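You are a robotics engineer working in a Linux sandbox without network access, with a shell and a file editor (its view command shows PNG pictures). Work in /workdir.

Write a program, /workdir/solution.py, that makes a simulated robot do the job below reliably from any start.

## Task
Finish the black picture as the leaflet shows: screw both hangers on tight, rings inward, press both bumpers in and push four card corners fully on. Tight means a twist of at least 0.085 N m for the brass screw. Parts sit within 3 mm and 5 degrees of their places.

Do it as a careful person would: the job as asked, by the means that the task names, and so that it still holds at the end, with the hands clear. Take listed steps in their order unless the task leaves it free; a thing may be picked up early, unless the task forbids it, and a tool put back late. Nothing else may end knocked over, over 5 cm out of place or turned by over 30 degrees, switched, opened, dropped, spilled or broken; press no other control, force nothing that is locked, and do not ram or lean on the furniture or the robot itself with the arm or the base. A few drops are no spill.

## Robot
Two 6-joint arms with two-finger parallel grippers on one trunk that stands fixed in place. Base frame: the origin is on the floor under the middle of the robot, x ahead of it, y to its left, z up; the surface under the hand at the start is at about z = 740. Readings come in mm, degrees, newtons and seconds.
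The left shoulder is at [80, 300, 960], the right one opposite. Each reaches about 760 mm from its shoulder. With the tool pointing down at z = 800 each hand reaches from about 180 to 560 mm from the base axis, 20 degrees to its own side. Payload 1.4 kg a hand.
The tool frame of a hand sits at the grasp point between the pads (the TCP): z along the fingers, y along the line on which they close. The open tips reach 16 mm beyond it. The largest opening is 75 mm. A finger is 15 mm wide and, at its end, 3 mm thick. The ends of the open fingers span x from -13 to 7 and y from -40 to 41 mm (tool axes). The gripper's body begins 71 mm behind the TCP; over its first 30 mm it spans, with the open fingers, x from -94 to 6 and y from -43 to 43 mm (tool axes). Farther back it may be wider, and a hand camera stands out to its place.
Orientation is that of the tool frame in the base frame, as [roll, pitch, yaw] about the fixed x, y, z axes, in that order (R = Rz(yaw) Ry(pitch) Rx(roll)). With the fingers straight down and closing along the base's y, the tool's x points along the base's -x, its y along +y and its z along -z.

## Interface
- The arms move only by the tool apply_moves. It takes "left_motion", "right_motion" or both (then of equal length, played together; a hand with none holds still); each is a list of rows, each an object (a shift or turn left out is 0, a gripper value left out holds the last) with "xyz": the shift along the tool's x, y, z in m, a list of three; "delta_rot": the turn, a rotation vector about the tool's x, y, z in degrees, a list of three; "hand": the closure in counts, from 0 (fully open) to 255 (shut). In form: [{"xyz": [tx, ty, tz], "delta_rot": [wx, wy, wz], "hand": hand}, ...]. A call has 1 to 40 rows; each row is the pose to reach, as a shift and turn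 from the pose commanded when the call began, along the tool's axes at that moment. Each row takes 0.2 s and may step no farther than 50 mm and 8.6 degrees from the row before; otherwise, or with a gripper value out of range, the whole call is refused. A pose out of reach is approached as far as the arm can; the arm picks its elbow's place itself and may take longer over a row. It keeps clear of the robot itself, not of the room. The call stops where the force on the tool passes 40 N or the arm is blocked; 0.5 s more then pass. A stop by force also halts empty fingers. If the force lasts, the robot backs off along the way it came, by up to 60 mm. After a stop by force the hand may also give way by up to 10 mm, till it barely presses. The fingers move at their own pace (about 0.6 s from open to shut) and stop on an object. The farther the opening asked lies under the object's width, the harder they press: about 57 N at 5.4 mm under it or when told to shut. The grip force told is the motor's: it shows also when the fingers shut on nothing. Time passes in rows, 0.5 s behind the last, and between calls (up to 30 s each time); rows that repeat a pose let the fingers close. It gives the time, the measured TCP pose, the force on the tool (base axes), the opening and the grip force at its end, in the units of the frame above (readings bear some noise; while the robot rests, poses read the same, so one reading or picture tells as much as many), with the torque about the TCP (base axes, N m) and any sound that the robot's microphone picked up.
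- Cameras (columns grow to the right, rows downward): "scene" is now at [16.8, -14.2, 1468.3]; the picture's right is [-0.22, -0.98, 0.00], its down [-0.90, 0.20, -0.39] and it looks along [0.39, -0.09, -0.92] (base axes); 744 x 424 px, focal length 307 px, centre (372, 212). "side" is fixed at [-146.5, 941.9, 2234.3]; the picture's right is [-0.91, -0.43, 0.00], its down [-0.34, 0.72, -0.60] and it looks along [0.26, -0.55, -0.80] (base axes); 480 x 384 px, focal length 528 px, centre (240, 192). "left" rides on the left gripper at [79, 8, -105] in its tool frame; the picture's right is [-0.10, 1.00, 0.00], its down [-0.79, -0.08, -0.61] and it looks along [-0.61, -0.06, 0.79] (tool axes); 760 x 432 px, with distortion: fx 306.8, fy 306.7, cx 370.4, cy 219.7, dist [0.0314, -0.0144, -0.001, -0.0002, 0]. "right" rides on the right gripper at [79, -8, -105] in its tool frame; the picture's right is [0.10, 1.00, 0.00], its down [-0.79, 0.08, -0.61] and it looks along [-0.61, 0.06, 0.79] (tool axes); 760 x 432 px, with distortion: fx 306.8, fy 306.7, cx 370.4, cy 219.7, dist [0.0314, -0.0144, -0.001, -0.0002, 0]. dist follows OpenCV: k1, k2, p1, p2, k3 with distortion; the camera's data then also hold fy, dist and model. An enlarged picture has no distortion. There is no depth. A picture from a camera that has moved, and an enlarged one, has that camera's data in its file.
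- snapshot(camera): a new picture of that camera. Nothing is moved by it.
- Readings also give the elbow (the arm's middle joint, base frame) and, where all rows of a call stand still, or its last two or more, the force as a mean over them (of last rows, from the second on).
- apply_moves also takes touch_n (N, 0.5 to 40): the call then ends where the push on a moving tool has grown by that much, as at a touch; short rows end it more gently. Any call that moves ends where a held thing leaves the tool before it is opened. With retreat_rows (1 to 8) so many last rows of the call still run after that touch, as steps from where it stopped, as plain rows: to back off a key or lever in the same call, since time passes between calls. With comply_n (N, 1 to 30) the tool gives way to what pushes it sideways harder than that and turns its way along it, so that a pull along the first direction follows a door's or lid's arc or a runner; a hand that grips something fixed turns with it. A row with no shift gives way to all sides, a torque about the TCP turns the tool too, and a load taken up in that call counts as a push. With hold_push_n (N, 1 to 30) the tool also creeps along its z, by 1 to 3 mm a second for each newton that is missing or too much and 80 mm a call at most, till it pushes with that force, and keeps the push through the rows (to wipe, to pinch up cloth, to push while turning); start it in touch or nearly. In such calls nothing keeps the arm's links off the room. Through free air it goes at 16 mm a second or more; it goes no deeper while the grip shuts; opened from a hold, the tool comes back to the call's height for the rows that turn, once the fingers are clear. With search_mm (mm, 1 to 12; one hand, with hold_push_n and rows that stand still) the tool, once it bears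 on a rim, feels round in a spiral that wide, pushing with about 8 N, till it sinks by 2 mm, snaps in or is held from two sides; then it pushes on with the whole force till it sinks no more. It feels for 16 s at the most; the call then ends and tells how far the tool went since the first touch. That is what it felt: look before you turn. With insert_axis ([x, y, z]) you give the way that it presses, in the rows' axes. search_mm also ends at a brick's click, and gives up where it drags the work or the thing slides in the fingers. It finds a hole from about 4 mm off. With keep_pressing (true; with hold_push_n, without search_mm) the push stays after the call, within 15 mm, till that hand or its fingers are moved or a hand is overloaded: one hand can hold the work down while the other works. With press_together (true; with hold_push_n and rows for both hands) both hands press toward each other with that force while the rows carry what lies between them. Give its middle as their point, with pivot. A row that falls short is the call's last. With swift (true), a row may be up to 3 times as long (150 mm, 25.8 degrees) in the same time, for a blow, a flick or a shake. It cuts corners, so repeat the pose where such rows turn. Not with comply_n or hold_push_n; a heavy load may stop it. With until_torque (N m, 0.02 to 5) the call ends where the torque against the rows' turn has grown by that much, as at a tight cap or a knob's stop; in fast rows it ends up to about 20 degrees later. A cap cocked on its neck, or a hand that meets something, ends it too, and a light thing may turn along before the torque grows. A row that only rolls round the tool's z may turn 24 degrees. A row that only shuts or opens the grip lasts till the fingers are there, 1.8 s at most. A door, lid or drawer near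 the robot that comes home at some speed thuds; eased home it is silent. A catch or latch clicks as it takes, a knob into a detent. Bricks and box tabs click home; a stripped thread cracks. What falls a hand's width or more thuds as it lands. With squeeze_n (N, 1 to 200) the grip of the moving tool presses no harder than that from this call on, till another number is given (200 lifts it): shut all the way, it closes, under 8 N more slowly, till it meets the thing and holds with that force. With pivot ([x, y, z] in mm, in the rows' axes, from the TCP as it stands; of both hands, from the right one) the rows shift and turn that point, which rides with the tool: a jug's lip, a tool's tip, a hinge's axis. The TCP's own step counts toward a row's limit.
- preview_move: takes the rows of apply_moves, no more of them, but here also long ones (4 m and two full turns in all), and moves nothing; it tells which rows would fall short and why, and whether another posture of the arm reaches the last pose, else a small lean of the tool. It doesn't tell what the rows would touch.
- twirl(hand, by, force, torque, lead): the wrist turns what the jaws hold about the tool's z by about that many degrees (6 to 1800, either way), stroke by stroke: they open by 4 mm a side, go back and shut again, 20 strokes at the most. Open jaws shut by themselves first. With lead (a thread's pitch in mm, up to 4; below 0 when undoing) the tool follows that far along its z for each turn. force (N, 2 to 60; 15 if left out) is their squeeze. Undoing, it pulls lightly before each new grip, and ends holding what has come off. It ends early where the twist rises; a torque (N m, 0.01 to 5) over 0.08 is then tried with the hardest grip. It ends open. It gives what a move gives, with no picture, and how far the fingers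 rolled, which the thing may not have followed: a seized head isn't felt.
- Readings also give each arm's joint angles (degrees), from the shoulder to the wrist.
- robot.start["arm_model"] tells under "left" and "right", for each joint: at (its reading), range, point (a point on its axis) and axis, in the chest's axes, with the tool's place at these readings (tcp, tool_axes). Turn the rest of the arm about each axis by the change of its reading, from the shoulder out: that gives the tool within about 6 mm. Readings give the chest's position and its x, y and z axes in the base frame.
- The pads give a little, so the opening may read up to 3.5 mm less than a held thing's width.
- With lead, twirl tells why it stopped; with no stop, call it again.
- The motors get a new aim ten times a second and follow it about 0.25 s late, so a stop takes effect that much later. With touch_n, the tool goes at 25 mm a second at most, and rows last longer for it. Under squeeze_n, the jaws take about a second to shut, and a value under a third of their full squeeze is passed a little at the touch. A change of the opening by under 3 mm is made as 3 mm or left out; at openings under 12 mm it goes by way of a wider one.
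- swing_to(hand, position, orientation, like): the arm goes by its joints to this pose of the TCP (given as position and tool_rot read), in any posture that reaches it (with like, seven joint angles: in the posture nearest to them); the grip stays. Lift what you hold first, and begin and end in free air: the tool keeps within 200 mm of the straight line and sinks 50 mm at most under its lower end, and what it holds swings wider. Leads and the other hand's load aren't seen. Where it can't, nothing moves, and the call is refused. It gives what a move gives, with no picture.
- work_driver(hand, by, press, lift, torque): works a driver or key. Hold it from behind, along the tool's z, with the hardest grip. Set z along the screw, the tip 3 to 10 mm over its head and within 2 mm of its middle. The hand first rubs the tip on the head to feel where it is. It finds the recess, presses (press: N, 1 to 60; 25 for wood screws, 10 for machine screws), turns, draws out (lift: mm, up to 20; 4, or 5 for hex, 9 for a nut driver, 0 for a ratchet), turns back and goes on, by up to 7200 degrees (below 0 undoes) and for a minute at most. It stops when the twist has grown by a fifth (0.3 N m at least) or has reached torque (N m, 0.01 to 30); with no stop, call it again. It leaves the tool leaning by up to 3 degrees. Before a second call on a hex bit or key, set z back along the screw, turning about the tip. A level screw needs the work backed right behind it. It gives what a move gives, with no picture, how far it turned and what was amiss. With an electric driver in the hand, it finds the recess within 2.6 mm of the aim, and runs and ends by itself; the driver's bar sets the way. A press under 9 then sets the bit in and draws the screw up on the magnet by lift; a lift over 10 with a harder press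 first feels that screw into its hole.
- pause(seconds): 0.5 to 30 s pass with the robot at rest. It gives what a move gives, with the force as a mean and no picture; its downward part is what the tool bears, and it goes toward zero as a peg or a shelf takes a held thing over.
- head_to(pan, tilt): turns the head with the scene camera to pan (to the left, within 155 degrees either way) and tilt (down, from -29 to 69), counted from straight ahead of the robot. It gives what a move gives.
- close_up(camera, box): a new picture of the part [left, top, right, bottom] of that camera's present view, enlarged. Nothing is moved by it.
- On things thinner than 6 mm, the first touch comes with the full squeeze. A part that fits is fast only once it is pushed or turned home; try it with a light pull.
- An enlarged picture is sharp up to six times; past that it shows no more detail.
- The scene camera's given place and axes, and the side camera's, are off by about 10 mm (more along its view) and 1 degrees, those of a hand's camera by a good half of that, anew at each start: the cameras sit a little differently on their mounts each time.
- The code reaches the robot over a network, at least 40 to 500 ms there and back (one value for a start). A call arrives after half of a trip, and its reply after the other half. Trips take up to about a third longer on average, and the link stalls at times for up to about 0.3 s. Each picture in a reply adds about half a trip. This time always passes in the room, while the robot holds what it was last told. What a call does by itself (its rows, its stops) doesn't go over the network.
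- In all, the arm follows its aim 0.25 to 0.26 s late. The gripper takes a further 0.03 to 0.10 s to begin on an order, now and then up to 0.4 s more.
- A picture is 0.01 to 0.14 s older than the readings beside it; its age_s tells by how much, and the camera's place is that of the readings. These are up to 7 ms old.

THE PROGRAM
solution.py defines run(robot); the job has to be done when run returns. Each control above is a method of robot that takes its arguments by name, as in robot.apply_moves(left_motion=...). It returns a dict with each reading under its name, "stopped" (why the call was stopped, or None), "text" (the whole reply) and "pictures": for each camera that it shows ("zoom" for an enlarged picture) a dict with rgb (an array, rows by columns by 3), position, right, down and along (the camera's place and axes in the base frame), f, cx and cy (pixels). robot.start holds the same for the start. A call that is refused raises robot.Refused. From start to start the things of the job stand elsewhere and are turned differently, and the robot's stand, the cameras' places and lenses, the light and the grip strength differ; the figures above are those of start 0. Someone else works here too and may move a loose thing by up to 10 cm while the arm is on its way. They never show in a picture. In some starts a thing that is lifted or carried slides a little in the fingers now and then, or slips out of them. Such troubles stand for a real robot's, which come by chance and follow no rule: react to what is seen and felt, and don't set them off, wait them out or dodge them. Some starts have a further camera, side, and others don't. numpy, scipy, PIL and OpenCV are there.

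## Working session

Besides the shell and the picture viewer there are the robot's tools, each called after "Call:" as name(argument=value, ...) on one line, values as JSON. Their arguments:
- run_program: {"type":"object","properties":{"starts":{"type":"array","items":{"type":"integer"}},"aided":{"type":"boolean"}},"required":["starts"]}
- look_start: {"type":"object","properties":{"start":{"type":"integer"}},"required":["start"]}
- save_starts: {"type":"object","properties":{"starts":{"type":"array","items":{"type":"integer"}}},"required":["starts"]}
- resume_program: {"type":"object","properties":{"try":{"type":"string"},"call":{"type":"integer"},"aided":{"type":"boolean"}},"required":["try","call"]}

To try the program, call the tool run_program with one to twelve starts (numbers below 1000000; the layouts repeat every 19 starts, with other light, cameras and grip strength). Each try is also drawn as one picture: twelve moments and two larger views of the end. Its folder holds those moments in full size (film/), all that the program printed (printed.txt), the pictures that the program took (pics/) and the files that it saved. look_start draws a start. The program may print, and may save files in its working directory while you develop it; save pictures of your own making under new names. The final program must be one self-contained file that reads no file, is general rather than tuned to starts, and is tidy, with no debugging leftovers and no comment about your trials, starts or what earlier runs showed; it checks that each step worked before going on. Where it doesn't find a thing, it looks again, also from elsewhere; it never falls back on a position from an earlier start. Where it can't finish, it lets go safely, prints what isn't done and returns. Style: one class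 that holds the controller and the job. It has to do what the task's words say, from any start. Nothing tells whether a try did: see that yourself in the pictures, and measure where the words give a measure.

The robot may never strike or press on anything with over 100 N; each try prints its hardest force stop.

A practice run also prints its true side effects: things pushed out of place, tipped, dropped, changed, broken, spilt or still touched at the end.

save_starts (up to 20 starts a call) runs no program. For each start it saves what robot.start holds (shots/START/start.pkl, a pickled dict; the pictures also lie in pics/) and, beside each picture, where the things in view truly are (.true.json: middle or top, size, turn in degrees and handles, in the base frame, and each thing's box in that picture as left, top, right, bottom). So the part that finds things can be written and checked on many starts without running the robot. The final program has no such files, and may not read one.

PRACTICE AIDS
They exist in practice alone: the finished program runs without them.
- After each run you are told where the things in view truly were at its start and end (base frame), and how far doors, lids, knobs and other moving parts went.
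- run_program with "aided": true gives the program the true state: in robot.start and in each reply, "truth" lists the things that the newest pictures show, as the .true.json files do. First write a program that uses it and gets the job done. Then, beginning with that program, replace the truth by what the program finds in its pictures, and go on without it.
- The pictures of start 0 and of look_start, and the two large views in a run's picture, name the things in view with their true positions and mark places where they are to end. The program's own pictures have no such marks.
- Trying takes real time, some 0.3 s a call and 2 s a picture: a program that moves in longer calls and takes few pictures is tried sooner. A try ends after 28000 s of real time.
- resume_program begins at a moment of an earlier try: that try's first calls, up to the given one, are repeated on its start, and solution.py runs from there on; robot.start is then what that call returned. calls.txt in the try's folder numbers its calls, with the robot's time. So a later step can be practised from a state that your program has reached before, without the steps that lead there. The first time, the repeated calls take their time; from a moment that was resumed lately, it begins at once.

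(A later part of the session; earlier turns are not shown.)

```bash
cd /workdir && cat src/c_vision.py src/d_motion.py
```

```text
# ---------------------------------------------------------------- pictures

def view_of(picture, pose):
    """A picture together with the pose of the camera that took it."""
    return Record(image=picture['rgb'].astype(np.float32), pose=pose, hidden=np.zeros(picture['rgb'].shape[:2], np.uint8),
                  focal=np.array([picture['f'], picture.get('fy', picture['f'])], float),
                  centre=np.array([picture['cx'], picture['cy']], float) - 0.5,
                  distortion=np.array(picture.get('dist', np.zeros(5)), float))


def project(view, points):
    local = (points - view.pose[:3, 3]) @ view.pose[:3, :3]
    x, y = np.moveaxis(local[..., :2] / np.maximum(local[..., 2:], 1), -1, 0)
    k1, k2, p1, p2, _ = view.distortion
    square = np.minimum(x * x + y * y, 2.6)
    gain = 1 + k1 * square + k2 * square**2
    bent = [x * gain + 2 * p1 * x * y + p2 * (square + 2 * x * x),
            y * gain + 2 * p2 * x * y + p1 * (square + 2 * y * y)]
    return np.stack(bent, -1) * view.focal + view.centre


def rays(view, pixels):
    flat = (np.reshape(pixels, (-1, 1, 2)) - view.centre) / view.focal
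    flat = cv2.undistortPoints(flat, np.eye(3), view.distortion).reshape(-1, 2)
    return unit(np.c_[flat, np.ones(len(flat))] @ view.pose[:3, :3].T)


def on_level(view, pixels, z):
    """Where the pixels' rays meet the level z."""
    along = rays(view, pixels)
    return view.pose[:3, 3] + along * ((z - view.pose[2, 3]) / along[:, 2])[:, None]


def in_picture(view, pixels, margin=0.0):
    size = np.array(view.image.shape[1::-1])
    return ((pixels >= margin) & (pixels <= size - 1 - margin)).all(-1)


def sample(image, pixels):
    pixels = pixels.astype(np.float32)
    return cv2.remap(image, pixels[..., 0], pixels[..., 1], cv2.INTER_LINEAR, borderMode=cv2.BORDER_REPLICATE)


def blur(image, sigma):
    return cv2.GaussianBlur(image, (0, 0), sigma)


def aimed_view(view, point, reach, grain):
    """The view as by a camera aimed at the point, at grain mm a pixel."""
    along = point - view.pose[:3, 3]
    right = unit(np.cross(view.pose[:3, 1], along))
    axes = np.c_[right, np.cross(unit(along), right), unit(along)]
    half, focal = int(reach / grain), norm(along) / grain
    row, column = np.mgrid[-half:half + 1, -half:half + 1]
    pixels = project(view, view.pose[:3, 3] + np.dstack([column, row, np.full(row.shape, focal)]) @ axes.T)
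    image = sample(blur(view.image, max(0.3, 0.45 * view.focal[0] / focal)), pixels)
    return Record(image=image, pose=pose_of(view.pose[:3, 3], axes), focal=np.full(2, focal),
                  centre=np.full(2, float(half)), distortion=np.zeros(5), hidden=~in_view(view, pixels))


def outline(view, model, pose, coarseness=1.0):
    """Points of the model's outline in this view, their outward normals in the picture and their shades.

    A shade of 1 says that the inside is the brighter side, -1 the darker, 0 either.
    """
    starts, ends, owners, shades, hulls = [], [], [], [], []
    for index, piece in enumerate(model.pieces):
        pixels = project(view, carry(pose, piece))
        order = cv2.convexHull(pixels.astype(np.float32), returnPoints=False).ravel()
        hulls.append(pixels[order])
        starts.append(piece[order])
        ends.append(piece[np.roll(order, -1)])
        owners += [index] * len(order)
        shades += [0] * len(order)
    eye = carry(inverse(pose), view.pose[:3, 3])
    for loop, shade in model.loops:
        if unit(np.cross(loop[1] - loop[0], loop[2] - loop[1])) @ unit(eye - loop[0]) > 0.1:
            starts.append(np.roll(loop, -1, 0))
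            ends.append(loop)
            owners += [-1] * len(loop)
            shades += [shade] * len(loop)
    if not starts:
        return np.zeros((0, 3)), np.zeros((0, 2)), np.zeros(0)
    starts, ends, owners = np.vstack(starts), np.vstack(ends), np.array(owners)
    lengths = norm(np.cross(ends - starts, unit(starts - eye))) / (model.pitch * coarseness)
    lengths = np.maximum(lengths, np.where(owners < 0, 1 / coarseness, 1e-6))
    marks = np.arange(0.5, lengths.sum())
    edge = np.searchsorted(np.cumsum(lengths), marks)
    left = (np.cumsum(lengths)[edge] - marks) / lengths[edge]
    points = ends[edge] + (starts - ends)[edge] * left[:, None]
    tangents = unit(project(view, carry(pose, ends)) - project(view, carry(pose, starts)))[edge]
    normals = tangents[:, ::-1] * (1, -1)
    beyond = project(view, carry(pose, points)) + normals * 0.2 * view.focal[0] / norm(eye)
    free = np.ones(len(points), bool)
    for index, hull in enumerate(hulls):
        outward = (np.roll(hull, -1, 0) - hull)[:, ::-1] * (1, -1)
        covered = (beyond @ outward.T < (hull * outward).sum(1)).all(1)
        free &= ~covered | (owners[edge] == index) | (owners[edge] < 0)
    return points[free], normals[free], np.array(shades)[edge][free]


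def hide(view, pieces, rim=2):
    """Marks what the convex pieces cover in the view as not to be trusted."""
    for piece in pieces:
        hull = cv2.convexHull(np.clip(project(view, piece), -1e4, 1e4).astype(np.int32))
        cv2.fillConvexPoly(view.hidden, hull, 1)
        cv2.polylines(view.hidden, [hull], True, 1, 2 * rim)


def in_view(view, pixels):
    """Which of the pixels lie in the picture and are not hidden."""
    inside = in_picture(view, pixels, 3)
    column, row = np.rint(pixels * inside[..., None]).astype(int).T
    return inside & (view.hidden[row, column].T == 0)


def edge_field(image, faint=2.5):
    """Edge directions as complex numbers of the doubled angle, near 1 in size at clear edges."""
    smooth = blur(image, 0.7)
    slope = (cv2.Sobel(smooth, -1, 1, 0) + 1j * cv2.Sobel(smooth, -1, 0, 1)) / 8
    return (slope**2).sum(2) / ((np.abs(slope)**2).sum(2) + faint**2)


def search(view, model, poses, reach, grain, keep=4):
    """Slides each pose up to reach over its level; gives the best matches as (score, pose)."""
    centre = np.mean([carry(pose, model.middle) for pose in poses], 0)
    near = aimed_view(view, centre, reach + 1.5 * model.radius + 8 * grain, grain)
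    field = (edge_field(near.image, 6.0) * ~near.hidden).astype(np.complex64)
    span = int(reach / grain)
    windows = np.lib.stride_tricks.sliding_window_view(field, (2 * span + 1, 2 * span + 1))
    matches = []
    for pose in poses:
        points, normals, _ = outline(near, model, pose, 1.6)
        if len(points) < 8:
            continue
        corner = np.clip(np.rint(project(near, carry(pose, points))).astype(int) - span, 0, len(windows) - 1)
        wanted = ((normals[:, 0] - 1j * normals[:, 1])**2).astype(np.complex64)
        scores = np.tensordot(wanted, windows[corner[:, 1], corner[:, 0]], 1).real / len(points)
        row, column = np.unravel_index(scores.argmax(), scores.shape)
        middle = carry(pose, model.middle)
        found = on_level(near, project(near, middle) + (column - span, row - span), middle[2])[0]
        matches.append((float(scores.max()), shift(*(found - middle)) @ pose))
    return sorted(matches, key=lambda match: -match[0])[:keep]


def nearest_edges(view, pixels, normals, shades, reach):
    """How far along each normal the likeliest edge lies, and how clear it is (0 to 1)."""
    steps = np.arange(-np.ceil(reach) - 1.5, np.ceil(reach) + 1.6, 0.5)
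    line = pixels[:, None] + normals[:, None] * steps[:, None]
    side = normals[:, None, ::-1] * (1, -1)
    strips = [sample(view.image, line + side * k) for k in (-1.2, 0, 1.2)]
    profile = sum(strips) / 3
    across = norm(profile[:, 4:] + profile[:, 3:-1] - profile[:, 1:-3] - profile[:, :-4]) / 3
    along = norm(strips[2] - strips[0])[:, 2:-2] / 2.4
    before, here, after = across[:, :-2], across[:, 1:-1], across[:, 2:]
    clear = np.clip((here**2 - along[:, 1:-1]**2) / (here**2 + along[:, 1:-1]**2 + 9), 0, 1)
    merit = clear * np.sqrt(here) * np.exp(-(steps[3:-3] / reach)**2) * ((here >= before) & (here > after))
    merit *= (profile[:, 5:-1] - profile[:, 1:-5]).sum(2) * shades[:, None] <= 0
    best = np.arange(len(pixels)), merit.argmax(1)
    curve = np.minimum(before[best] + after[best] - 2 * here[best], -1e-6)
    offsets = steps[3:-3][best[1]] + np.clip((before[best] - after[best]) / curve / 4, -0.3, 0.3)
    return offsets, clear[best] * (merit[best] > 0)


def align(view, model, pose, doubt, reaches):
    """Fits the model's outline to the edges in the view.

    The doubt is the covariance of the pose as stepped() moves it; the reaches
    are the search widths in pixels. Gives the pose, its new doubt and the
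    share of the outline that lies on clear edges.
    """
    prior, firmness, score = pose, inverse(doubt), 0.0
    for reach in reaches:
        points, normals, shades = outline(view, model, pose)
        pixels = project(view, carry(pose, points))
        seen = in_view(view, pixels)
        if seen.sum() < 12:
            return Record(pose=prior, doubt=inverse(firmness), score=0.0, seen=0.0)
        points, normals, pixels = points[seen], normals[seen], pixels[seen]
        offsets, clear = nearest_edges(view, pixels, normals, shades[seen], reach)
        world = carry(pose, points)
        motions = [axis for axis in np.eye(3)] + [np.radians(np.cross(axis, world - pose[:3, 3])) for axis in np.eye(3)]
        slopes = np.array([((project(view, world + 0.01 * motion) - pixels) * normals).sum(1) * 100
                           for motion in motions]).T
        step, drift = np.zeros(6), gap(pose, prior)
        for width in np.maximum(np.array([1, 0.5, 0.25, 0.15]) * reach, 0.6):
            weights = clear / (1 + ((offsets - slopes @ step) / width)**2)**2 / (2 * width)**2
            doubt = inverse(slopes.T * weights @ slopes + firmness)
            step = doubt @ (slopes.T @ (weights * offsets) - firmness @ drift)
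        pose = stepped(pose, step)
        score = np.mean(clear * np.exp(-((offsets - slopes @ step) / 1.5)**2))
    return Record(pose=pose, doubt=doubt, score=score, seen=seen.mean())


def spread(*sigmas):
    return np.diag(np.square(np.array(sigmas, float)))


def whitener(doubt):
    return inverse(np.linalg.cholesky(doubt))


def plan_view(view, z, low, high, grain):
    """The level z as seen from above, with the place of each pixel."""
    x, y = np.meshgrid(np.arange(low[0], high[0], grain), np.arange(low[1], high[1], grain))
    places = np.dstack([x, y, np.full(x.shape, z)])
    pixels = project(view, places)
    return sample(view.image, pixels) * in_picture(view, pixels)[..., None], places


def tints(image):
    """How much redder than green, and how much greener than blue, each pixel is."""
    red, green, blue = np.moveaxis(np.log(image + 8), -1, 0)
    return red - green, green - blue


def patches(mask, opening=0, least=1):
    """The pixels (column, row) of each patch of the mask, the largest first."""
    mask = mask.astype(np.uint8)
    if opening:
        mask = cv2.morphologyEx(mask, cv2.MORPH_OPEN, np.ones((opening, opening), np.uint8))
    _, labels, stats, _ = cv2.connectedComponentsWithStats(mask)
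    return [np.argwhere(labels == label)[:, ::-1] for label in 1 + np.argsort(-stats[1:, 4]) if stats[label, 4] >= least]


def match_pattern(plan, places, pattern, yaws):
    """The score and pose at which a pattern of shaded rectangles fits a plan view best."""
    grain = places[0, 1, 0] - places[0, 0, 0]
    half = int((np.abs(pattern).max() + 25) / grain)
    y, x = np.mgrid[-half:half + 1, -half:half + 1] * grain
    matches = []
    for yaw in yaws:
        local = (x + 1j * y) * np.exp(-1j * np.radians(yaw))
        template = np.zeros(x.shape, np.float32)
        for near, far, width, shade in pattern:
            template[(local.real > near) & (local.real < far) & (np.abs(local.imag) < width)] = shade
        _, score, _, (column, row) = cv2.minMaxLoc(cv2.matchTemplate(plan, blur(template, 0.8), cv2.TM_CCOEFF_NORMED))
        matches.append((score, shift(*places[row + half, column + half]) @ turn('z', yaw)))
    return max(matches, key=lambda match: match[0])


ARM_SCATTER = spread(0.35, 0.35, 0.3, 0.12, 0.12, 0.15)


class PictureFitter:
    """The robot's controller and the job."""

    def __init__(self, robot):
        self.robot = robot
        self.reply = robot.start
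        self.arms = [self.new_arm('right', -1), self.new_arm('left', 1)]
        self.lenses = dict(robot.start['pictures'])
        self.boxes = {}
        self.parts = []
        self.picture = None
        self.scene_pose = None
        self.take_in(robot.start)

    # ------------------------------------------------------------ readings

    def new_arm(self, name, side):
        picture = self.robot.start['pictures'].get(name) or self.robot.snapshot(camera=name)['pictures'][name]
        read = self.read_pose(name)
        return Record(name=name, side=side, mount=inverse(read) @ self.given_pose(picture),
                      faults=FAULT_MEAN.copy(), sightings=[], finger_sighting=None, calibrated=False,
                      aim=arm_joints(side, read), slack=np.zeros(6), stiction=STICTION.copy(), held=None, grip=None,
                      weight=0.0)

    @staticmethod
    def given_pose(picture):
        return pose_of(picture['position'], np.c_[picture['right'], picture['down'], picture['along']])

    def read_pose(self, name):
        axes = Rotation.from_euler('xyz', self.reply[name + '_tool_rot'], degrees=True).as_matrix()
        return pose_of(self.reply[name + '_position'], axes)

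    def take_in(self, reply):
        self.reply = reply
        for arm in self.arms:
            arm.joints = arm_joints(arm.side, self.read_pose(arm.name))
            arm.opening = reply[arm.name + '_grip_width']
            arm.force = np.array(reply[arm.name + '_contact_force'])

    def other(self, arm):
        return self.arms[arm is self.arms[0]]

    def tool(self, arm, joints=None, faults=None, slack=0.0):
        """Where the tool truly is at these joint readings, by default the present ones."""
        faults = arm.faults if faults is None else faults
        if joints is None:
            joints, slack = arm.joints, arm.slack[0]
        true = joints + joint_errors(arm.side, faults, joints, slack)
        return foot_pose(arm.side, faults) @ arm_frames(arm.side, true)[0]

    def camera(self, arm):
        """The true pose of the hand's camera in tool axes."""
        return arm.mount @ twist(arm.faults[MOUNT])

    def joints_for(self, arm, tool):
        """The joint readings at which the tool truly has this pose."""
        true = arm_joints(arm.side, inverse(foot_pose(arm.side, arm.faults)) @ tool)
        return true - joint_errors(arm.side, arm.faults, true - joint_errors(arm.side, arm.faults, true))

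    # ------------------------------------------------------------ free space

    def set_box(self, name, pose, low, high):
        low, high = np.array(low, float), np.array(high, float)
        self.boxes[name] = (inverse(pose @ shift(*(low + high) / 2)), (high - low) / 2)

    @staticmethod
    def box_distance(box, points):
        beyond = np.abs(points @ box[0][:3, :3].T + box[0][:3, 3]) - box[1]
        outside = np.maximum(beyond, 0)
        deepest = np.maximum(np.maximum(beyond[..., 0], beyond[..., 1]), beyond[..., 2])
        return np.sqrt(np.einsum('...i,...i', outside, outside)) + np.minimum(deepest, 0)

    @staticmethod
    def limit_margin(joints):
        return np.minimum(joints - JOINT_LOW, JOINT_HIGH - joints).min(-1)

    def spheres(self, arm, joints, opening=None):
        """Centres and radii of spheres over the hand, the wrist and, as the last seven, the forearm."""
        tool, _, elbow, wrist = arm_frames(arm.side, joints + joint_errors(arm.side, arm.faults, joints))
        hand = hand_spheres(arm.side, arm.opening if opening is None else opening)
        motors = np.array([(0, 0, 0, 48), (45, 0, -35, 38), (55, 0, -WRIST, 42)])
        forearm = np.linspace(elbow, wrist[..., :3, 3], 7, endpoint=False, axis=-2)
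        centres = np.concatenate([carry(tool, hand[:, :3]), carry(wrist, motors[:, :3]), forearm], -2)
        return centres, np.r_[hand[:, 3], motors[:, 3], 55, 50, np.full(5, 42)]

    def obstacles(self, ignore=()):
        """The boxes round everything known, but for the named things."""
        boxes = [box for name, box in self.boxes.items() if name not in ignore]
        for part in self.parts:
            if part.name not in ignore and part.pose is not None and not any(arm.held is part for arm in self.arms):
                for points in filter(len, (part.model.pieces[0], np.vstack([np.zeros((0, 3))] + part.model.pieces[1:]))):
                    axes = part.pose @ RING_PLANE if part.model is HANGER and len(points) > 8 else part.pose
                    local = carry(inverse(axes) @ part.pose, points)
                    boxes.append((inverse(axes @ shift(*(local.min(0) + local.max(0)) / 2)), np.ptp(local, axis=0) / 2))
        return boxes

    def clearance(self, arm, joints, opening=None, ignore=(), loaded=False, fine=False):
        """For each row of joints, how far the arm keeps from everything known; below 0 it doesn't fit.

        For fine work, the fingertips' distances count several times.
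        """
        joints = np.atleast_2d(joints)
        result = np.full(len(joints), -99.0)
        valid = np.flatnonzero(self.limit_margin(joints) > 0)
        if len(valid) == 0:
            return result
        joints = joints[valid]
        centres, radii = self.spheres(arm, joints, opening)
        room = (self.box_distance(SHELF, centres) - radii).min(1)
        _, shoulder, elbow, _ = arm_frames(arm.side, joints)
        bulk = np.flatnonzero(radii[:-7] > 9)
        for point in [shoulder - (0, 0, 55), *np.linspace(shoulder, elbow, 5)]:
            room = np.minimum(room, (norm(centres[:, bulk] - point[:, None]) - radii[bulk] - 48).min(1))
        bulk = np.flatnonzero(radii > 9)
        for point, radius in zip(*self.spheres(self.other(arm), self.other(arm).joints)):
            if radius > 25:
                room = np.minimum(room, (norm(centres[:, bulk] - point) - radii[bulk] - radius - 45).min(1))
        centres = carry(foot_pose(arm.side, arm.faults), centres)
        if loaded and arm.held:
            load = arm.held.model.spheres
            centres = np.concatenate([centres, carry(self.tool(arm, joints) @ arm.grip, load[:, :3])], 1)
            radii = np.r_[radii, load[:, 3]]
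        gain = np.clip(20 / radii, 1, 8) if fine else 1
        for box in self.obstacles(ignore):
            near = np.flatnonzero(self.box_distance(box, centres[:, [0, 46, 52, 58, -1]]).min(1) < 170)
            if len(near):
                room[near] = np.minimum(room[near], ((self.box_distance(box, centres[near]) - radii) * gain).min(1))
        result[valid] = room
        return result

    def in_sight(self, eyes, point, ignore=()):
        """Which of the eyes see the point past everything known."""
        line = np.linspace(point + 12 * unit(eyes - point), eyes, 40, axis=-2)
        boxes = [SHELF] + [box for name, box in self.boxes.items() if name not in ignore]
        return np.min([self.box_distance(box, line).min(-1) for box in boxes], 0) > 3

    def plan_path(self, arm, goal):
        """Joint waypoints from here to the goal that keep well clear of everything known."""
        ends = np.clip([arm.joints, goal], JOINT_LOW + 0.1, JOINT_HIGH - 0.1)
        end_tools = self.tool(arm, ends)
        end_room = self.clearance(arm, ends, loaded=True)
        random = np.random.default_rng(0)
        for margin, count in ((18, 60), (12, 200), (5, 400)):
            margin += 0 if arm.calibrated else 25
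            lifted = self.joints_for(arm, shift(z=np.array([25.0, 60, 120]))[:, None] @ end_tools).reshape(-1, 6)
            drawn = self.joints_for(arm, end_tools @ shift(z=np.array([-40.0, -100]))[:, None]).reshape(-1, 6)
            between = ends[0] + (ends[1] - ends[0]) * random.random((count, 6))
            between += random.normal((0, -12, 0, 0, 0, 0), (15, 25, 30, 30, 20, 20), (count, 6)) * random.random((count, 1))
            nodes = np.vstack([lifted, drawn, between])
            free = (self.limit_margin(nodes) > 2) & (self.clearance(arm, nodes, loaded=True) > margin)
            nodes = np.vstack([ends, nodes[free]])
            cost = norm((nodes[:, None] - nodes) * (1.3, 1.2, 1, 1, 1, 1)) + 5
            cost[np.diag_indices(len(nodes))] = 0
            passed = set()
            for _ in range(400):
                before = dijkstra(cost, indices=0, return_predecessors=True)[1]
                route = [1]
                while route[0] > 0:
                    route.insert(0, before[route[0]])
                if route[0] < 0:
                    break
                legs = [leg for leg in zip(route, route[1:]) if leg not in passed]
                if not legs:
                    return nodes[route]
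                a, b = legs[-1]
                leg = np.linspace(nodes[a], nodes[b], int(cost[a, b] / 2.5) + 2)
                away = norm(self.tool(arm, leg)[:, None, :3, 3] - end_tools[:, :3, 3])
                wanted = np.minimum(margin, (end_room - 1.5 + 0.12 * away).min(1))
                if (self.clearance(arm, leg, loaded=True) >= wanted).all():
                    passed.add((a, b))
                else:
                    cost[a, b] = cost[b, a] = 0
        return None

    # ------------------------------------------------------------ moving

    def send(self, arm, aims, opening=None, **options):
        """Plays joint aims as rows. Tells whether they all ran."""
        aims = np.clip(aims, JOINT_LOW + 0.3, JOINT_HIGH - 0.3)
        for first in range(0, len(aims), 40):
            batch = aims[first:first + 40]
            poses = inverse(arm_frames(arm.side, arm.aim)[0]) @ arm_frames(arm.side, batch)[0]
            rows = [{'xyz': (step[:3] / 1000).tolist(), 'delta_rot': step[3:].tolist()}
                    for step in gap(poses, np.eye(4)).round(4)]
            if opening is not None:
                rows[0]['hand'] = round(255 * (1 - opening / FULL_OPENING))
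            self.take_in(self.robot.apply_moves(**{arm.name + '_motion': rows}, **options))
            if self.reply['stopped'] or 'out of reach' in self.reply['text']:
                arm.aim, arm.slack = arm.joints, np.zeros(6)
                return False
            arm.aim = batch[-1]
        return True

    def rows_along(self, arm, waypoints, stride):
        """Joint rows along the waypoints that start and end gently, stride mm apart at the most."""
        fine = np.vstack([np.linspace(a, b, 30) for a, b in zip(waypoints, waypoints[1:])])
        poses = arm_frames(arm.side, fine)[0]
        steps = gap(poses[1:], poses[:-1])
        spent = np.r_[0, np.cumsum(np.maximum(norm(steps[:, :3]) / stride, norm(steps[:, 3:]) / min(7, stride / 2)))]
        ease = min(0.4, spent[-1] / 4)
        marks = np.linspace(ease, spent[-1] - ease, int(np.ceil(spent[-1] - 2 * ease)) + 1)
        marks = np.r_[marks, spent[-1]] if spent[-1] > 1 else spent[-1:]
        return np.array([np.interp(marks, spent, column) for column in fine.T]).T

    @staticmethod
    def droop(arm, joints):
        """By how much the joints must aim beyond their place to bear the load in the hand."""
        if not arm.weight:
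            return 0.0
        return force_torques(arm.side, joints, carry(arm.grip, arm.held.model.middle), (0, 0, arm.weight)) / STIFFNESS

    def push(self, arm, tool, point, force, stride=10.0, hold=0):
        """Aims the joints so that the tool, were it at this pose, would press with the force at its point."""
        joints = self.joints_for(arm, tool)
        aim = (joints + arm.slack * arm.stiction + self.droop(arm, joints)
               + force_torques(arm.side, joints, point, np.array(force, float)) / STIFFNESS)
        return self.send(arm, np.vstack([self.rows_along(arm, [arm.aim, aim], stride)] + [aim] * hold))

    def follow(self, arm, rows, opening=None, touching=False):
        """Takes the joints through the rows, aiming ahead of each joint by its friction."""
        slacks, slack, before = [], arm.slack, arm.joints
        for row in rows:
            slack, before = np.where(np.abs(row - before) > 0.015, np.sign(row - before), slack), row
            slacks.append(slack)
        aims = rows + np.array(slacks) * arm.stiction + self.droop(arm, rows)
        lead_in = self.rows_along(arm, [arm.aim, aims[0]], 40)[:-1]
        reversed_by = slack - arm.slack
        if not self.send(arm, np.vstack([lead_in, aims]), opening):
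            return False
        arm.slack = slack
        lag = rows[-1] - arm.joints
        if not touching and np.abs(lag).max() < 3:
            arm.stiction = np.clip(arm.stiction + 0.03 * np.clip(lag, -0.4, 0.4) * reversed_by, 0.08, 0.8)
            arm.aim = arm.joints + slack * arm.stiction + self.droop(arm, arm.joints)
        return True

    def travel(self, arm, goal, opening=None):
        """Goes to the joint goal by a free way."""
        path = self.plan_path(arm, goal)
        return path is not None and self.follow(arm, self.rows_along(arm, path, 36 if arm.held else 42), opening)

    def glide(self, arm, *tools, stride=12.0, opening=None, touching=False):
        """Goes in straight lines through the tool poses."""
        tools = [self.tool(arm), *tools]
        poses = [stepped(a, gap(b, a) * share) for a, b in zip(tools, tools[1:]) for share in (0.25, 0.5, 0.75, 1)]
        path = np.vstack([arm.joints, self.joints_for(arm, np.array(poses))])
        return self.follow(arm, self.rows_along(arm, path, stride), opening, touching)

    def settle(self, arm, tool, point, tolerance=0.3, weights=(1, 1, 0.6), tries=6):
        """Nudges the tool until its point (tool axes) is where it would be at the given pose.

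        Each nudge uses few joints, and by choice those that need not reverse against their friction.
        """
        goal, weights = tool @ shift(*point), np.r_[weights, 0.25, 0.25, 0.25]
        for attempt in range(tries + 1):
            error = gap(goal, self.tool(arm) @ shift(*point)) * weights
            if (norm(error[:3]) < tolerance and norm(error[3:]) < 0.4) or attempt == tries:
                break
            poses = self.tool(arm, arm.joints + np.vstack([np.zeros(6), 0.1 * np.eye(6)])) @ shift(*point)
            slopes = (gap(poses[1:], poses[0]) * weights * 10).T
            choices = []
            for used in itertools.product((0, 1), repeat=6):
                part = slopes * used
                nudge = np.linalg.solve(part.T @ part + 0.05 * np.eye(6), part.T @ error)
                risk = np.where(nudge * arm.slack < 0, 0.06, 0.015) * norm(part.T)
                choices.append((norm(part @ nudge - error)**2 + risk @ risk + 0.05 * nudge @ nudge, tuple(nudge)))
            nudge = np.array(min(choices[1:])[1])
            self.follow(arm, self.rows_along(arm, [arm.joints, arm.joints + nudge], 8))
        return norm(error[:3])

    def set_jaws(self, arm, opening, squeeze=200.0):
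        self.send(arm, np.array([arm.aim] * 2), min(opening, FULL_OPENING), squeeze_n=squeeze)

    def park(self, arm):
        """Folds the arm away, out of the scene camera's view and the other arm's way."""
        rest = np.array([52.0 * arm.side, -22, 112, 84, 0, -20 * arm.side])
        return np.abs(arm.joints - rest).max() < 4 or self.travel(arm, rest) or self.travel(arm, rest)
```

```bash
cd /workdir && cat src/e_look.py src/f_survey.py src/g_handle.py
```

```text
    # ------------------------------------------------------------ cameras

    def look(self, arm=None, points=None):
        """A view from the hand's camera or, with no arm, the scene camera; enlarged round the points."""
        name = arm.name if arm else 'scene'
        pose = self.tool(arm) @ self.camera(arm) if arm else self.scene_pose
        if points is None:
            picture = self.lenses[name] = self.robot.snapshot(camera=name)['pictures'][name]
        else:
            whole = view_of(self.lenses[name], pose)
            pixels, size = project(whole, points), np.array(whole.image.shape[1::-1])
            pixels = np.clip(pixels, 0, size)
            half = size / 2 * np.clip((np.ptp(pixels, axis=0) / size).max(), 1 / 6, 0.95)
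            centre = np.clip((pixels.min(0) + pixels.max(0)) / 2, half, size - half)
            box = np.rint(np.r_[centre - half, centre + half]).astype(int).tolist()
            picture = self.robot.close_up(camera=name, box=box)['pictures']['zoom']
        view = view_of(picture, self.given_pose(picture) if pose is None else pose)
        if arm:
            fingers = [(FINGER + (0, arm.opening / 2, 0)) * (1, sign, 1) for sign in (1, -1)]
            hide(view, [carry(self.tool(arm), piece) for piece in fingers + [PALM]], 2 if arm.finger_sighting else 12)
        return view

    def look_at(self, arm, point, reach):
        return self.look(arm, point + reach * np.vstack([np.eye(3), -np.eye(3), 0.58 * brick(*[(-1, 1)] * 3)]))

    def viewpoints(self, arm, point, distances, rise, ignore=()):
        """Free joint postures at which the hand's camera sees the point, rise degrees above its axis."""
        bearing, slope, roll, distance = (grid.ravel() for grid in np.meshgrid(
            np.arange(-180.0, 180, 20), np.arange(0.0, 66, 13), (-25.0, 0, 25), distances))
        cameras = (shift(*point) @ turn('z', bearing) @ turn('x', 180 - slope) @ turn('z', roll)
                   @ shift(z=-distance) @ turn('x', -rise))
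        joints = self.joints_for(arm, cameras @ inverse(self.camera(arm)))
        good = np.flatnonzero(self.limit_margin(joints) > 5)
        good = good[self.clearance(arm, joints[good]) > (12 if arm.calibrated else 45)]
        good = good[self.in_sight(cameras[good, :3, 3], point, ignore)]
        return joints[good], cameras[good]

    @staticmethod
    def effort(arm, joints):
        return norm(joints - arm.joints)

    # ------------------------------------------------------------ calibration

    def sight_picture(self, arm):
        """Measures where the hand's camera sees the picture, and corrects the arm's model by it."""
        view = self.look(arm, carry(self.picture, 1.1 * PICTURE.points) if arm.sightings else None)
        guesses = [stepped(self.picture, (0, 0, z, 0, 0, yaw)) for z in range(-24, 25, 12) for yaw in range(-9, 10, 3)]
        starts = [self.picture] + [match[1] for match in search(view, PICTURE, guesses, 60, 3.0, 5)]
        fit = max((align(view, PICTURE, start, spread(20, 20, 20, 6, 6, 6), (18, 12, 8, 5, 3, 2)) for start in starts),
                  key=lambda fit: fit.score)
        if fit.score < 0.65 or fit.seen < 0.4:
            return False
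        arm.sightings.append(Record(joints=arm.joints, slack=arm.slack[0], seen=inverse(view.pose) @ fit.pose,
                                    place=self.picture, weight=whitener(fit.doubt + ARM_SCATTER)))
        self.fit_faults(arm)
        return True

    def sight_fingers(self, arm):
        """Measures where the hand's camera sees its own open fingertips."""
        view = self.look(arm, carry(self.tool(arm), brick((-5, 15), (-58, 58), (0, 20))))
        view.pose, view.hidden[:] = arm.mount, 0
        starts = search(view, FINGERS, [shift(z=z) for z in np.arange(-14.0, 15, 2)], 24, 0.5, 3)
        fit = max((align(view, FINGERS, start, spread(8, 8, 8, 1, 1, 1), (8, 5, 3, 2)) for _, start in starts),
                  key=lambda fit: fit.score)
        if fit.score > 0.4:
            arm.finger_sighting = Record(seen=inverse(arm.mount) @ fit.pose,
                                         weight=whitener(fit.doubt + spread(0.05, 0.05, 0.05, 0.7, 1.5, 0.4)))
            self.fit_faults(arm)

    def fit_faults(self, arm):
        joints, slack, seen, place, weight = (np.array([getattr(sighting, key) for sighting in arm.sightings])
                                              for key in ('joints', 'slack', 'seen', 'place', 'weight'))

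        def misfit(faults):
            mount = arm.mount @ twist(faults[MOUNT])
            errors = gap(self.tool(arm, joints, faults, slack) @ mount @ seen, place)
            parts = [np.einsum('nij,nj->ni', weight, errors).ravel(), (faults - FAULT_MEAN) / FAULT_SPREAD]
            if arm.finger_sighting:
                parts.append(arm.finger_sighting.weight @ gap(mount @ arm.finger_sighting.seen, np.eye(4)))
            return np.concatenate(parts)

        arm.faults = least_squares(misfit, arm.faults, x_scale=FAULT_SPREAD, loss='soft_l1', f_scale=2.5,
                                   ftol=1e-4, max_nfev=30).x

    def calibrate(self, arm):
        """Learns the arm's faults from views of the picture in postures as unlike as may be."""
        self.park(self.other(arm))
        visited = []
        for _ in range(12):
            joints, cameras = self.viewpoints(arm, self.picture[:3, 3], (250.0, 310.0), 8)
            if visited:
                novelty = norm((joints[:, None] - visited) * (2, 1.5, 1, 1, 1.5, 0.7)).min(1)
                merit = np.minimum(novelty, 90) - 0.2 * self.effort(arm, joints)
            else:
                merit = -self.effort(arm, joints) - 200 * cameras[:, 2, 2]
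            visited.append(joints[merit.argmax()])
            if self.travel(arm, visited[-1], FULL_OPENING) and self.sight_picture(arm) and not arm.finger_sighting:
                self.sight_fingers(arm)
            arm.calibrated = len(arm.sightings) >= 3 and bool(arm.finger_sighting)
            if len(arm.sightings) >= 6 and arm.calibrated:
                break
        return arm.calibrated

    # ------------------------------------------------------------ the table

    def survey(self):
        """Finds the picture and the large things round it with the scene camera."""
        self.set_box('unknown', np.eye(4), (100, -1500, 0), (1500, 1500, TABLE_Z + 245))
        for arm in self.arms:
            self.park(arm)
        del self.boxes['unknown']
        for pan, tilt in ((-6, 60), (-6, 52), (15, 55), (-25, 55)):
            self.take_in(self.robot.head_to(pan=pan, tilt=tilt))
            self.scene_pose = None
            view = self.look()
            self.scene_pose = view.pose
            if self.find_picture(view) and self.find_furniture(view):
                return True
        return False

    def find_picture(self, view):
        """Finds the picture by its tape. It lies level at a known height, which corrects the camera's pose."""
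        plan, places = plan_view(view, PICTURE_Z, (50, -700), (1000, 700), 4)
        score, pose = match_pattern(tints(blur(plan, 0.8))[1], places, PICTURE_PATTERN, range(0, 360, 4))
        if score < 0.7:
            return False
        pose = align(view, PICTURE, pose, spread(10, 10, 20, 2, 2, 4), (5, 3, 2)).pose
        near = self.look(None, carry(pose, 1.15 * PICTURE.points))
        fit = align(near, PICTURE, pose, spread(5, 5, 10, 1, 1, 1), (6, 3, 2, 2))
        self.picture = shift(*fit.pose[:2, 3], PICTURE_Z) @ turn('z', heading(fit.pose))
        self.scene_pose = view.pose = self.picture @ inverse(fit.pose) @ view.pose
        self.set_box('table', shift(z=TABLE_Z), (0, -1500, -60), (1500, 1500, 0))
        self.set_box('picture', self.picture, (*-PICTURE_HALF, -PICTURE_THICKNESS), (*PICTURE_HALF, 0))
        self.set_box('cradle along', self.picture, (-139, -22, -84), (139, 22, -10))
        self.set_box('cradle across', self.picture, (-22, -114, -84), (22, 114, -10))
        return fit.score > 0.6

    @staticmethod
    def match(view, model, poses, reach, grain):
        """The best fit of a large upright thing near the poses."""
        fits = [align(view, model, pose, spread(8, 8, 2, 0.3, 0.3, 4), (4, 3, 2))
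                for _, pose in search(view, model, poses, reach, grain, 3)]
        return max(fits, key=lambda fit: fit.score)

    def find_furniture(self, view):
        """Finds the two boards, the driver in its block and the leaflet."""
        plan, places = plan_view(view, BOARD_Z, self.picture[:2, 3] - (330, 620), self.picture[:2, 3] + (330, 620), 4)
        red, yellow = tints(blur(plan, 0.8))
        across = carry(inverse(self.picture), places)[..., 1]
        wood = (red > 0.09) & (red < 0.55) & (yellow > 0.4) & (np.abs(across) > 150)
        grey = (yellow < np.median(yellow) - 0.1) & (red > np.median(red)) & (np.abs(across) > 150)
        grey &= np.abs(carry(inverse(self.picture), places)[..., 0]) < 170
        self.boards = []
        for model, mask in ((PARTS_BOARD, wood), (CORNER_BOARD, grey)):
            length, width, _ = model.points.max(0)
            _, pose = match_pattern(mask.astype(np.float32), places, [(-length, length, width, 1)],
                                    heading(self.picture) + np.arange(-30, 31, 3))
            fit = self.match(view, model, pose @ turn('z', np.arange(-6.0, 7, 2)), 40, 2.5)
            if fit.score < 0.35:
                return False
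            self.boards.append(fit.pose)
            self.set_box(model.name, fit.pose, model.points.min(0), model.points.max(0))
        self.set_box('rack', self.boards[0], (-21, -94, 0), (9, 79, 7))
        self.set_box('fence', self.picture, (-600, -900, -200), (800, -590, 800))
        fit = self.match(view, LEAFLET, self.picture @ shift(240, 0, TABLE_Z - PICTURE_Z)
                         @ turn('z', np.arange(-24.0, 25, 2)), 130, 4.0)
        self.set_box('leaflet', fit.pose @ LEAFLET_LEAN, (-4, -220, 0), (60, 220, 308))
        self.leaflet = fit
        return self.find_driver(view)

    def find_driver(self, view):
        red, yellow = tints(blur(view.image, 0.8))
        for patch in patches((red > 0.55) & (yellow > 0.7), 3, 100):
            middle = on_level(view, patch.mean(0), BOARD_Z + 175)[0]
            if norm(middle[:2] - self.boards[0][:2, 3]) < 220:
                break
        else:
            return False
        pose = shift(*middle[:2], self.boards[0][2, 3] + 6) @ turn('z', heading(self.boards[0]))
        near = self.look(None, carry(pose, brick((-50, 50), (-70, 70), (0, 225))))
        self.driver = self.match(near, DRIVER, pose @ turn('z', np.arange(-40.0, 41, 5)), 40, 1.2)
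        pose = shift(*self.driver.pose[:2, 3], self.boards[0][2, 3]) @ turn('z', heading(self.boards[0]))
        self.block = self.match(near, BLOCK, pose @ turn('z', np.arange(-15.0, 16, 3)), 25, 1.2)
        self.set_box('block', self.block.pose, BLOCK.points.min(0), BLOCK.points.max(0))
        self.set_box('driver', self.driver.pose, (-26, -24, 60), (26, 24, 222))
        return self.driver.score > 0.3

    # ------------------------------------------------------------ choosing a hold

    def ease(self, arm, tools, opening, ignore=()):
        """How well the arm can take each tool pose: below 0 not at all, from about 1 on with room to spare."""
        joints = self.joints_for(arm, tools.reshape(-1, 4, 4))
        room = self.clearance(arm, joints, opening, ignore, fine=True)
        margin = np.minimum(self.limit_margin(joints) - 2, (joints[:, 2] - 24) * 0.6)
        least = np.minimum(room / 10, margin / 12)
        return (np.minimum(least, 1) + 0.1 * np.clip(least, 0, 3)).reshape(tools.shape[:-2])

    @staticmethod
    def backed(tools, distance):
        """The tool poses drawn back from the work, upward and along the fingers."""
        way = unit((0, 0, 1) - 0.6 * tools[..., :3, 2])
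        way = unit(way - (way * tools[..., :3, 1]).sum(-1, keepdims=True) * tools[..., :3, 1])
        return shift(*np.moveaxis(way * distance, -1, 0)) @ tools

    def hold_ease(self, arm, part, poses, holds):
        """For each hold, the best ease and tool pose with the part at one of the poses or its likes."""
        poses = (np.reshape(poses, (-1, 1, 4, 4)) @ part.model.alike).reshape(-1, 4, 4)
        tools = poses[:, None] @ inverse(np.array([hold.grip for hold in holds]))
        widths, ease = np.array([hold.width for hold in holds]), np.zeros(tools.shape[:2])
        for width in set(widths):
            some, opening = widths == width, width + 2 * part.model.play
            ease[:, some] = np.minimum(self.ease(arm, tools[:, some], opening, (part.name,)),
                                       self.ease(arm, self.backed(tools[:, some], 25), opening, (part.name,)))
        joints = self.joints_for(arm, tools)
        ease -= 0.1 * ((joints[..., 4] / 60)**2 + (joints[..., 5] / 120)**2)
        return ease.max(0), tools[ease.argmax(0), np.arange(len(holds))]

    # ------------------------------------------------------------ seeing a part

    def refit(self, view, part, reach, turns=(0.0,)):
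        """Finds a resting part again within reach of where it was. Gives the fit."""
        model = part.model
        poses = [stepped(part.pose, (0, 0, 0, 0, 0, yaw)) for yaw in turns]
        grain = norm(part.pose[:3, 3] - view.pose[:3, 3]) / view.focal[0]
        reaches = np.maximum(np.array([1.2, 0.7, 0.35, 0.2]) * model.pitch**0.5 / grain, 2)
        starts = [pose for _, pose in search(view, model, poses, reach, model.pitch / 3, 3)]
        return max((align(view, model, start, spread(3, 3, 0.8, 1, 1, 8), reaches) for start in starts or poses),
                   key=lambda fit: fit.score)

    def see_held(self, arm, view=None):
        """Measures how the part sits in the fingers. Gives the fit."""
        model, tool = arm.held.model, self.tool(arm)
        view = view or self.look_at(arm, carry(tool @ arm.grip, model.middle), model.radius + 4)
        inner = Record(**{**vars(view), 'pose': self.camera(arm)})
        reaches = np.maximum(np.array([1.5, 1, 0.6, 0.35, 0.2]) * view.focal[0] / 140, 2)
        starts = [shift(x, 0, 11) @ turn('y', pitch) @ shift(z=-11) @ arm.grip for x, pitch in ((0, 0), (2, 0), (-2, 0), (0, 12), (0, -12))]
        fit = max((align(inner, model, start, spread(1, 0.5, 1, 2, 6, 2), reaches) for start in starts),
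                  key=lambda fit: fit.score)
        if fit.score > 0.35:
            arm.grip = fit.pose
        return fit

    # ------------------------------------------------------------ picking up

    def pick(self, arm, part, hold, tool):
        """Takes the part with the hold, at about this tool pose. Tells whether it is in the hand."""
        model = part.model
        self.park(self.other(arm))
        if not self.travel(arm, self.joints_for(arm, self.backed(tool, 28)), hold.width + 2 * model.play):
            return False
        for distance, reach in ((7, 8), (0, 2.5)):
            view = self.look_at(arm, carry(part.pose, model.middle), model.radius + reach)
            fit = self.refit(view, part, reach, (0.0,) if len(model.alike) > 2 else (-8.0, 0, 8))
            print('   refit', gap(fit.pose, part.pose), round(fit.score, 2), round(fit.seen, 2))  # DEV
            if fit.score < 0.3:
                return False
            part.pose = fit.pose
            tools = part.pose @ (turn('z', np.arange(360.0)) if len(model.alike) > 2 else model.alike) @ inverse(hold.grip)
            tool = tools[norm(gap(tools, tool)[:, 3:]).argmin()]
            self.glide(arm, self.backed(tool, distance), stride=8)
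        n = self.robot.n  # DEV
        error = self.settle(arm, tool, (0, 0, 11), 0.6, (1, 1, 1))
        print('   settled', round(error, 2), self.robot.n - n)  # DEV
        self.set_jaws(arm, 0, model.squeeze)
        arm.held, arm.hold, arm.grip = part, hold, inverse(self.tool(arm)) @ tool @ hold.grip
        arm.grip[1, 3] = hold.grip[1, 3]
        print('   width', arm.opening, self.reply[arm.name + '_grasp_force'], gap(arm.grip, hold.grip))  # DEV
        self.glide(arm, self.backed(tool, 28))
        fit = self.see_held(arm)
        print('   held', gap(fit.pose, hold.grip), round(fit.score, 2), round(fit.seen, 2), arm.opening)  # DEV
        return fit.score > 0.35
```

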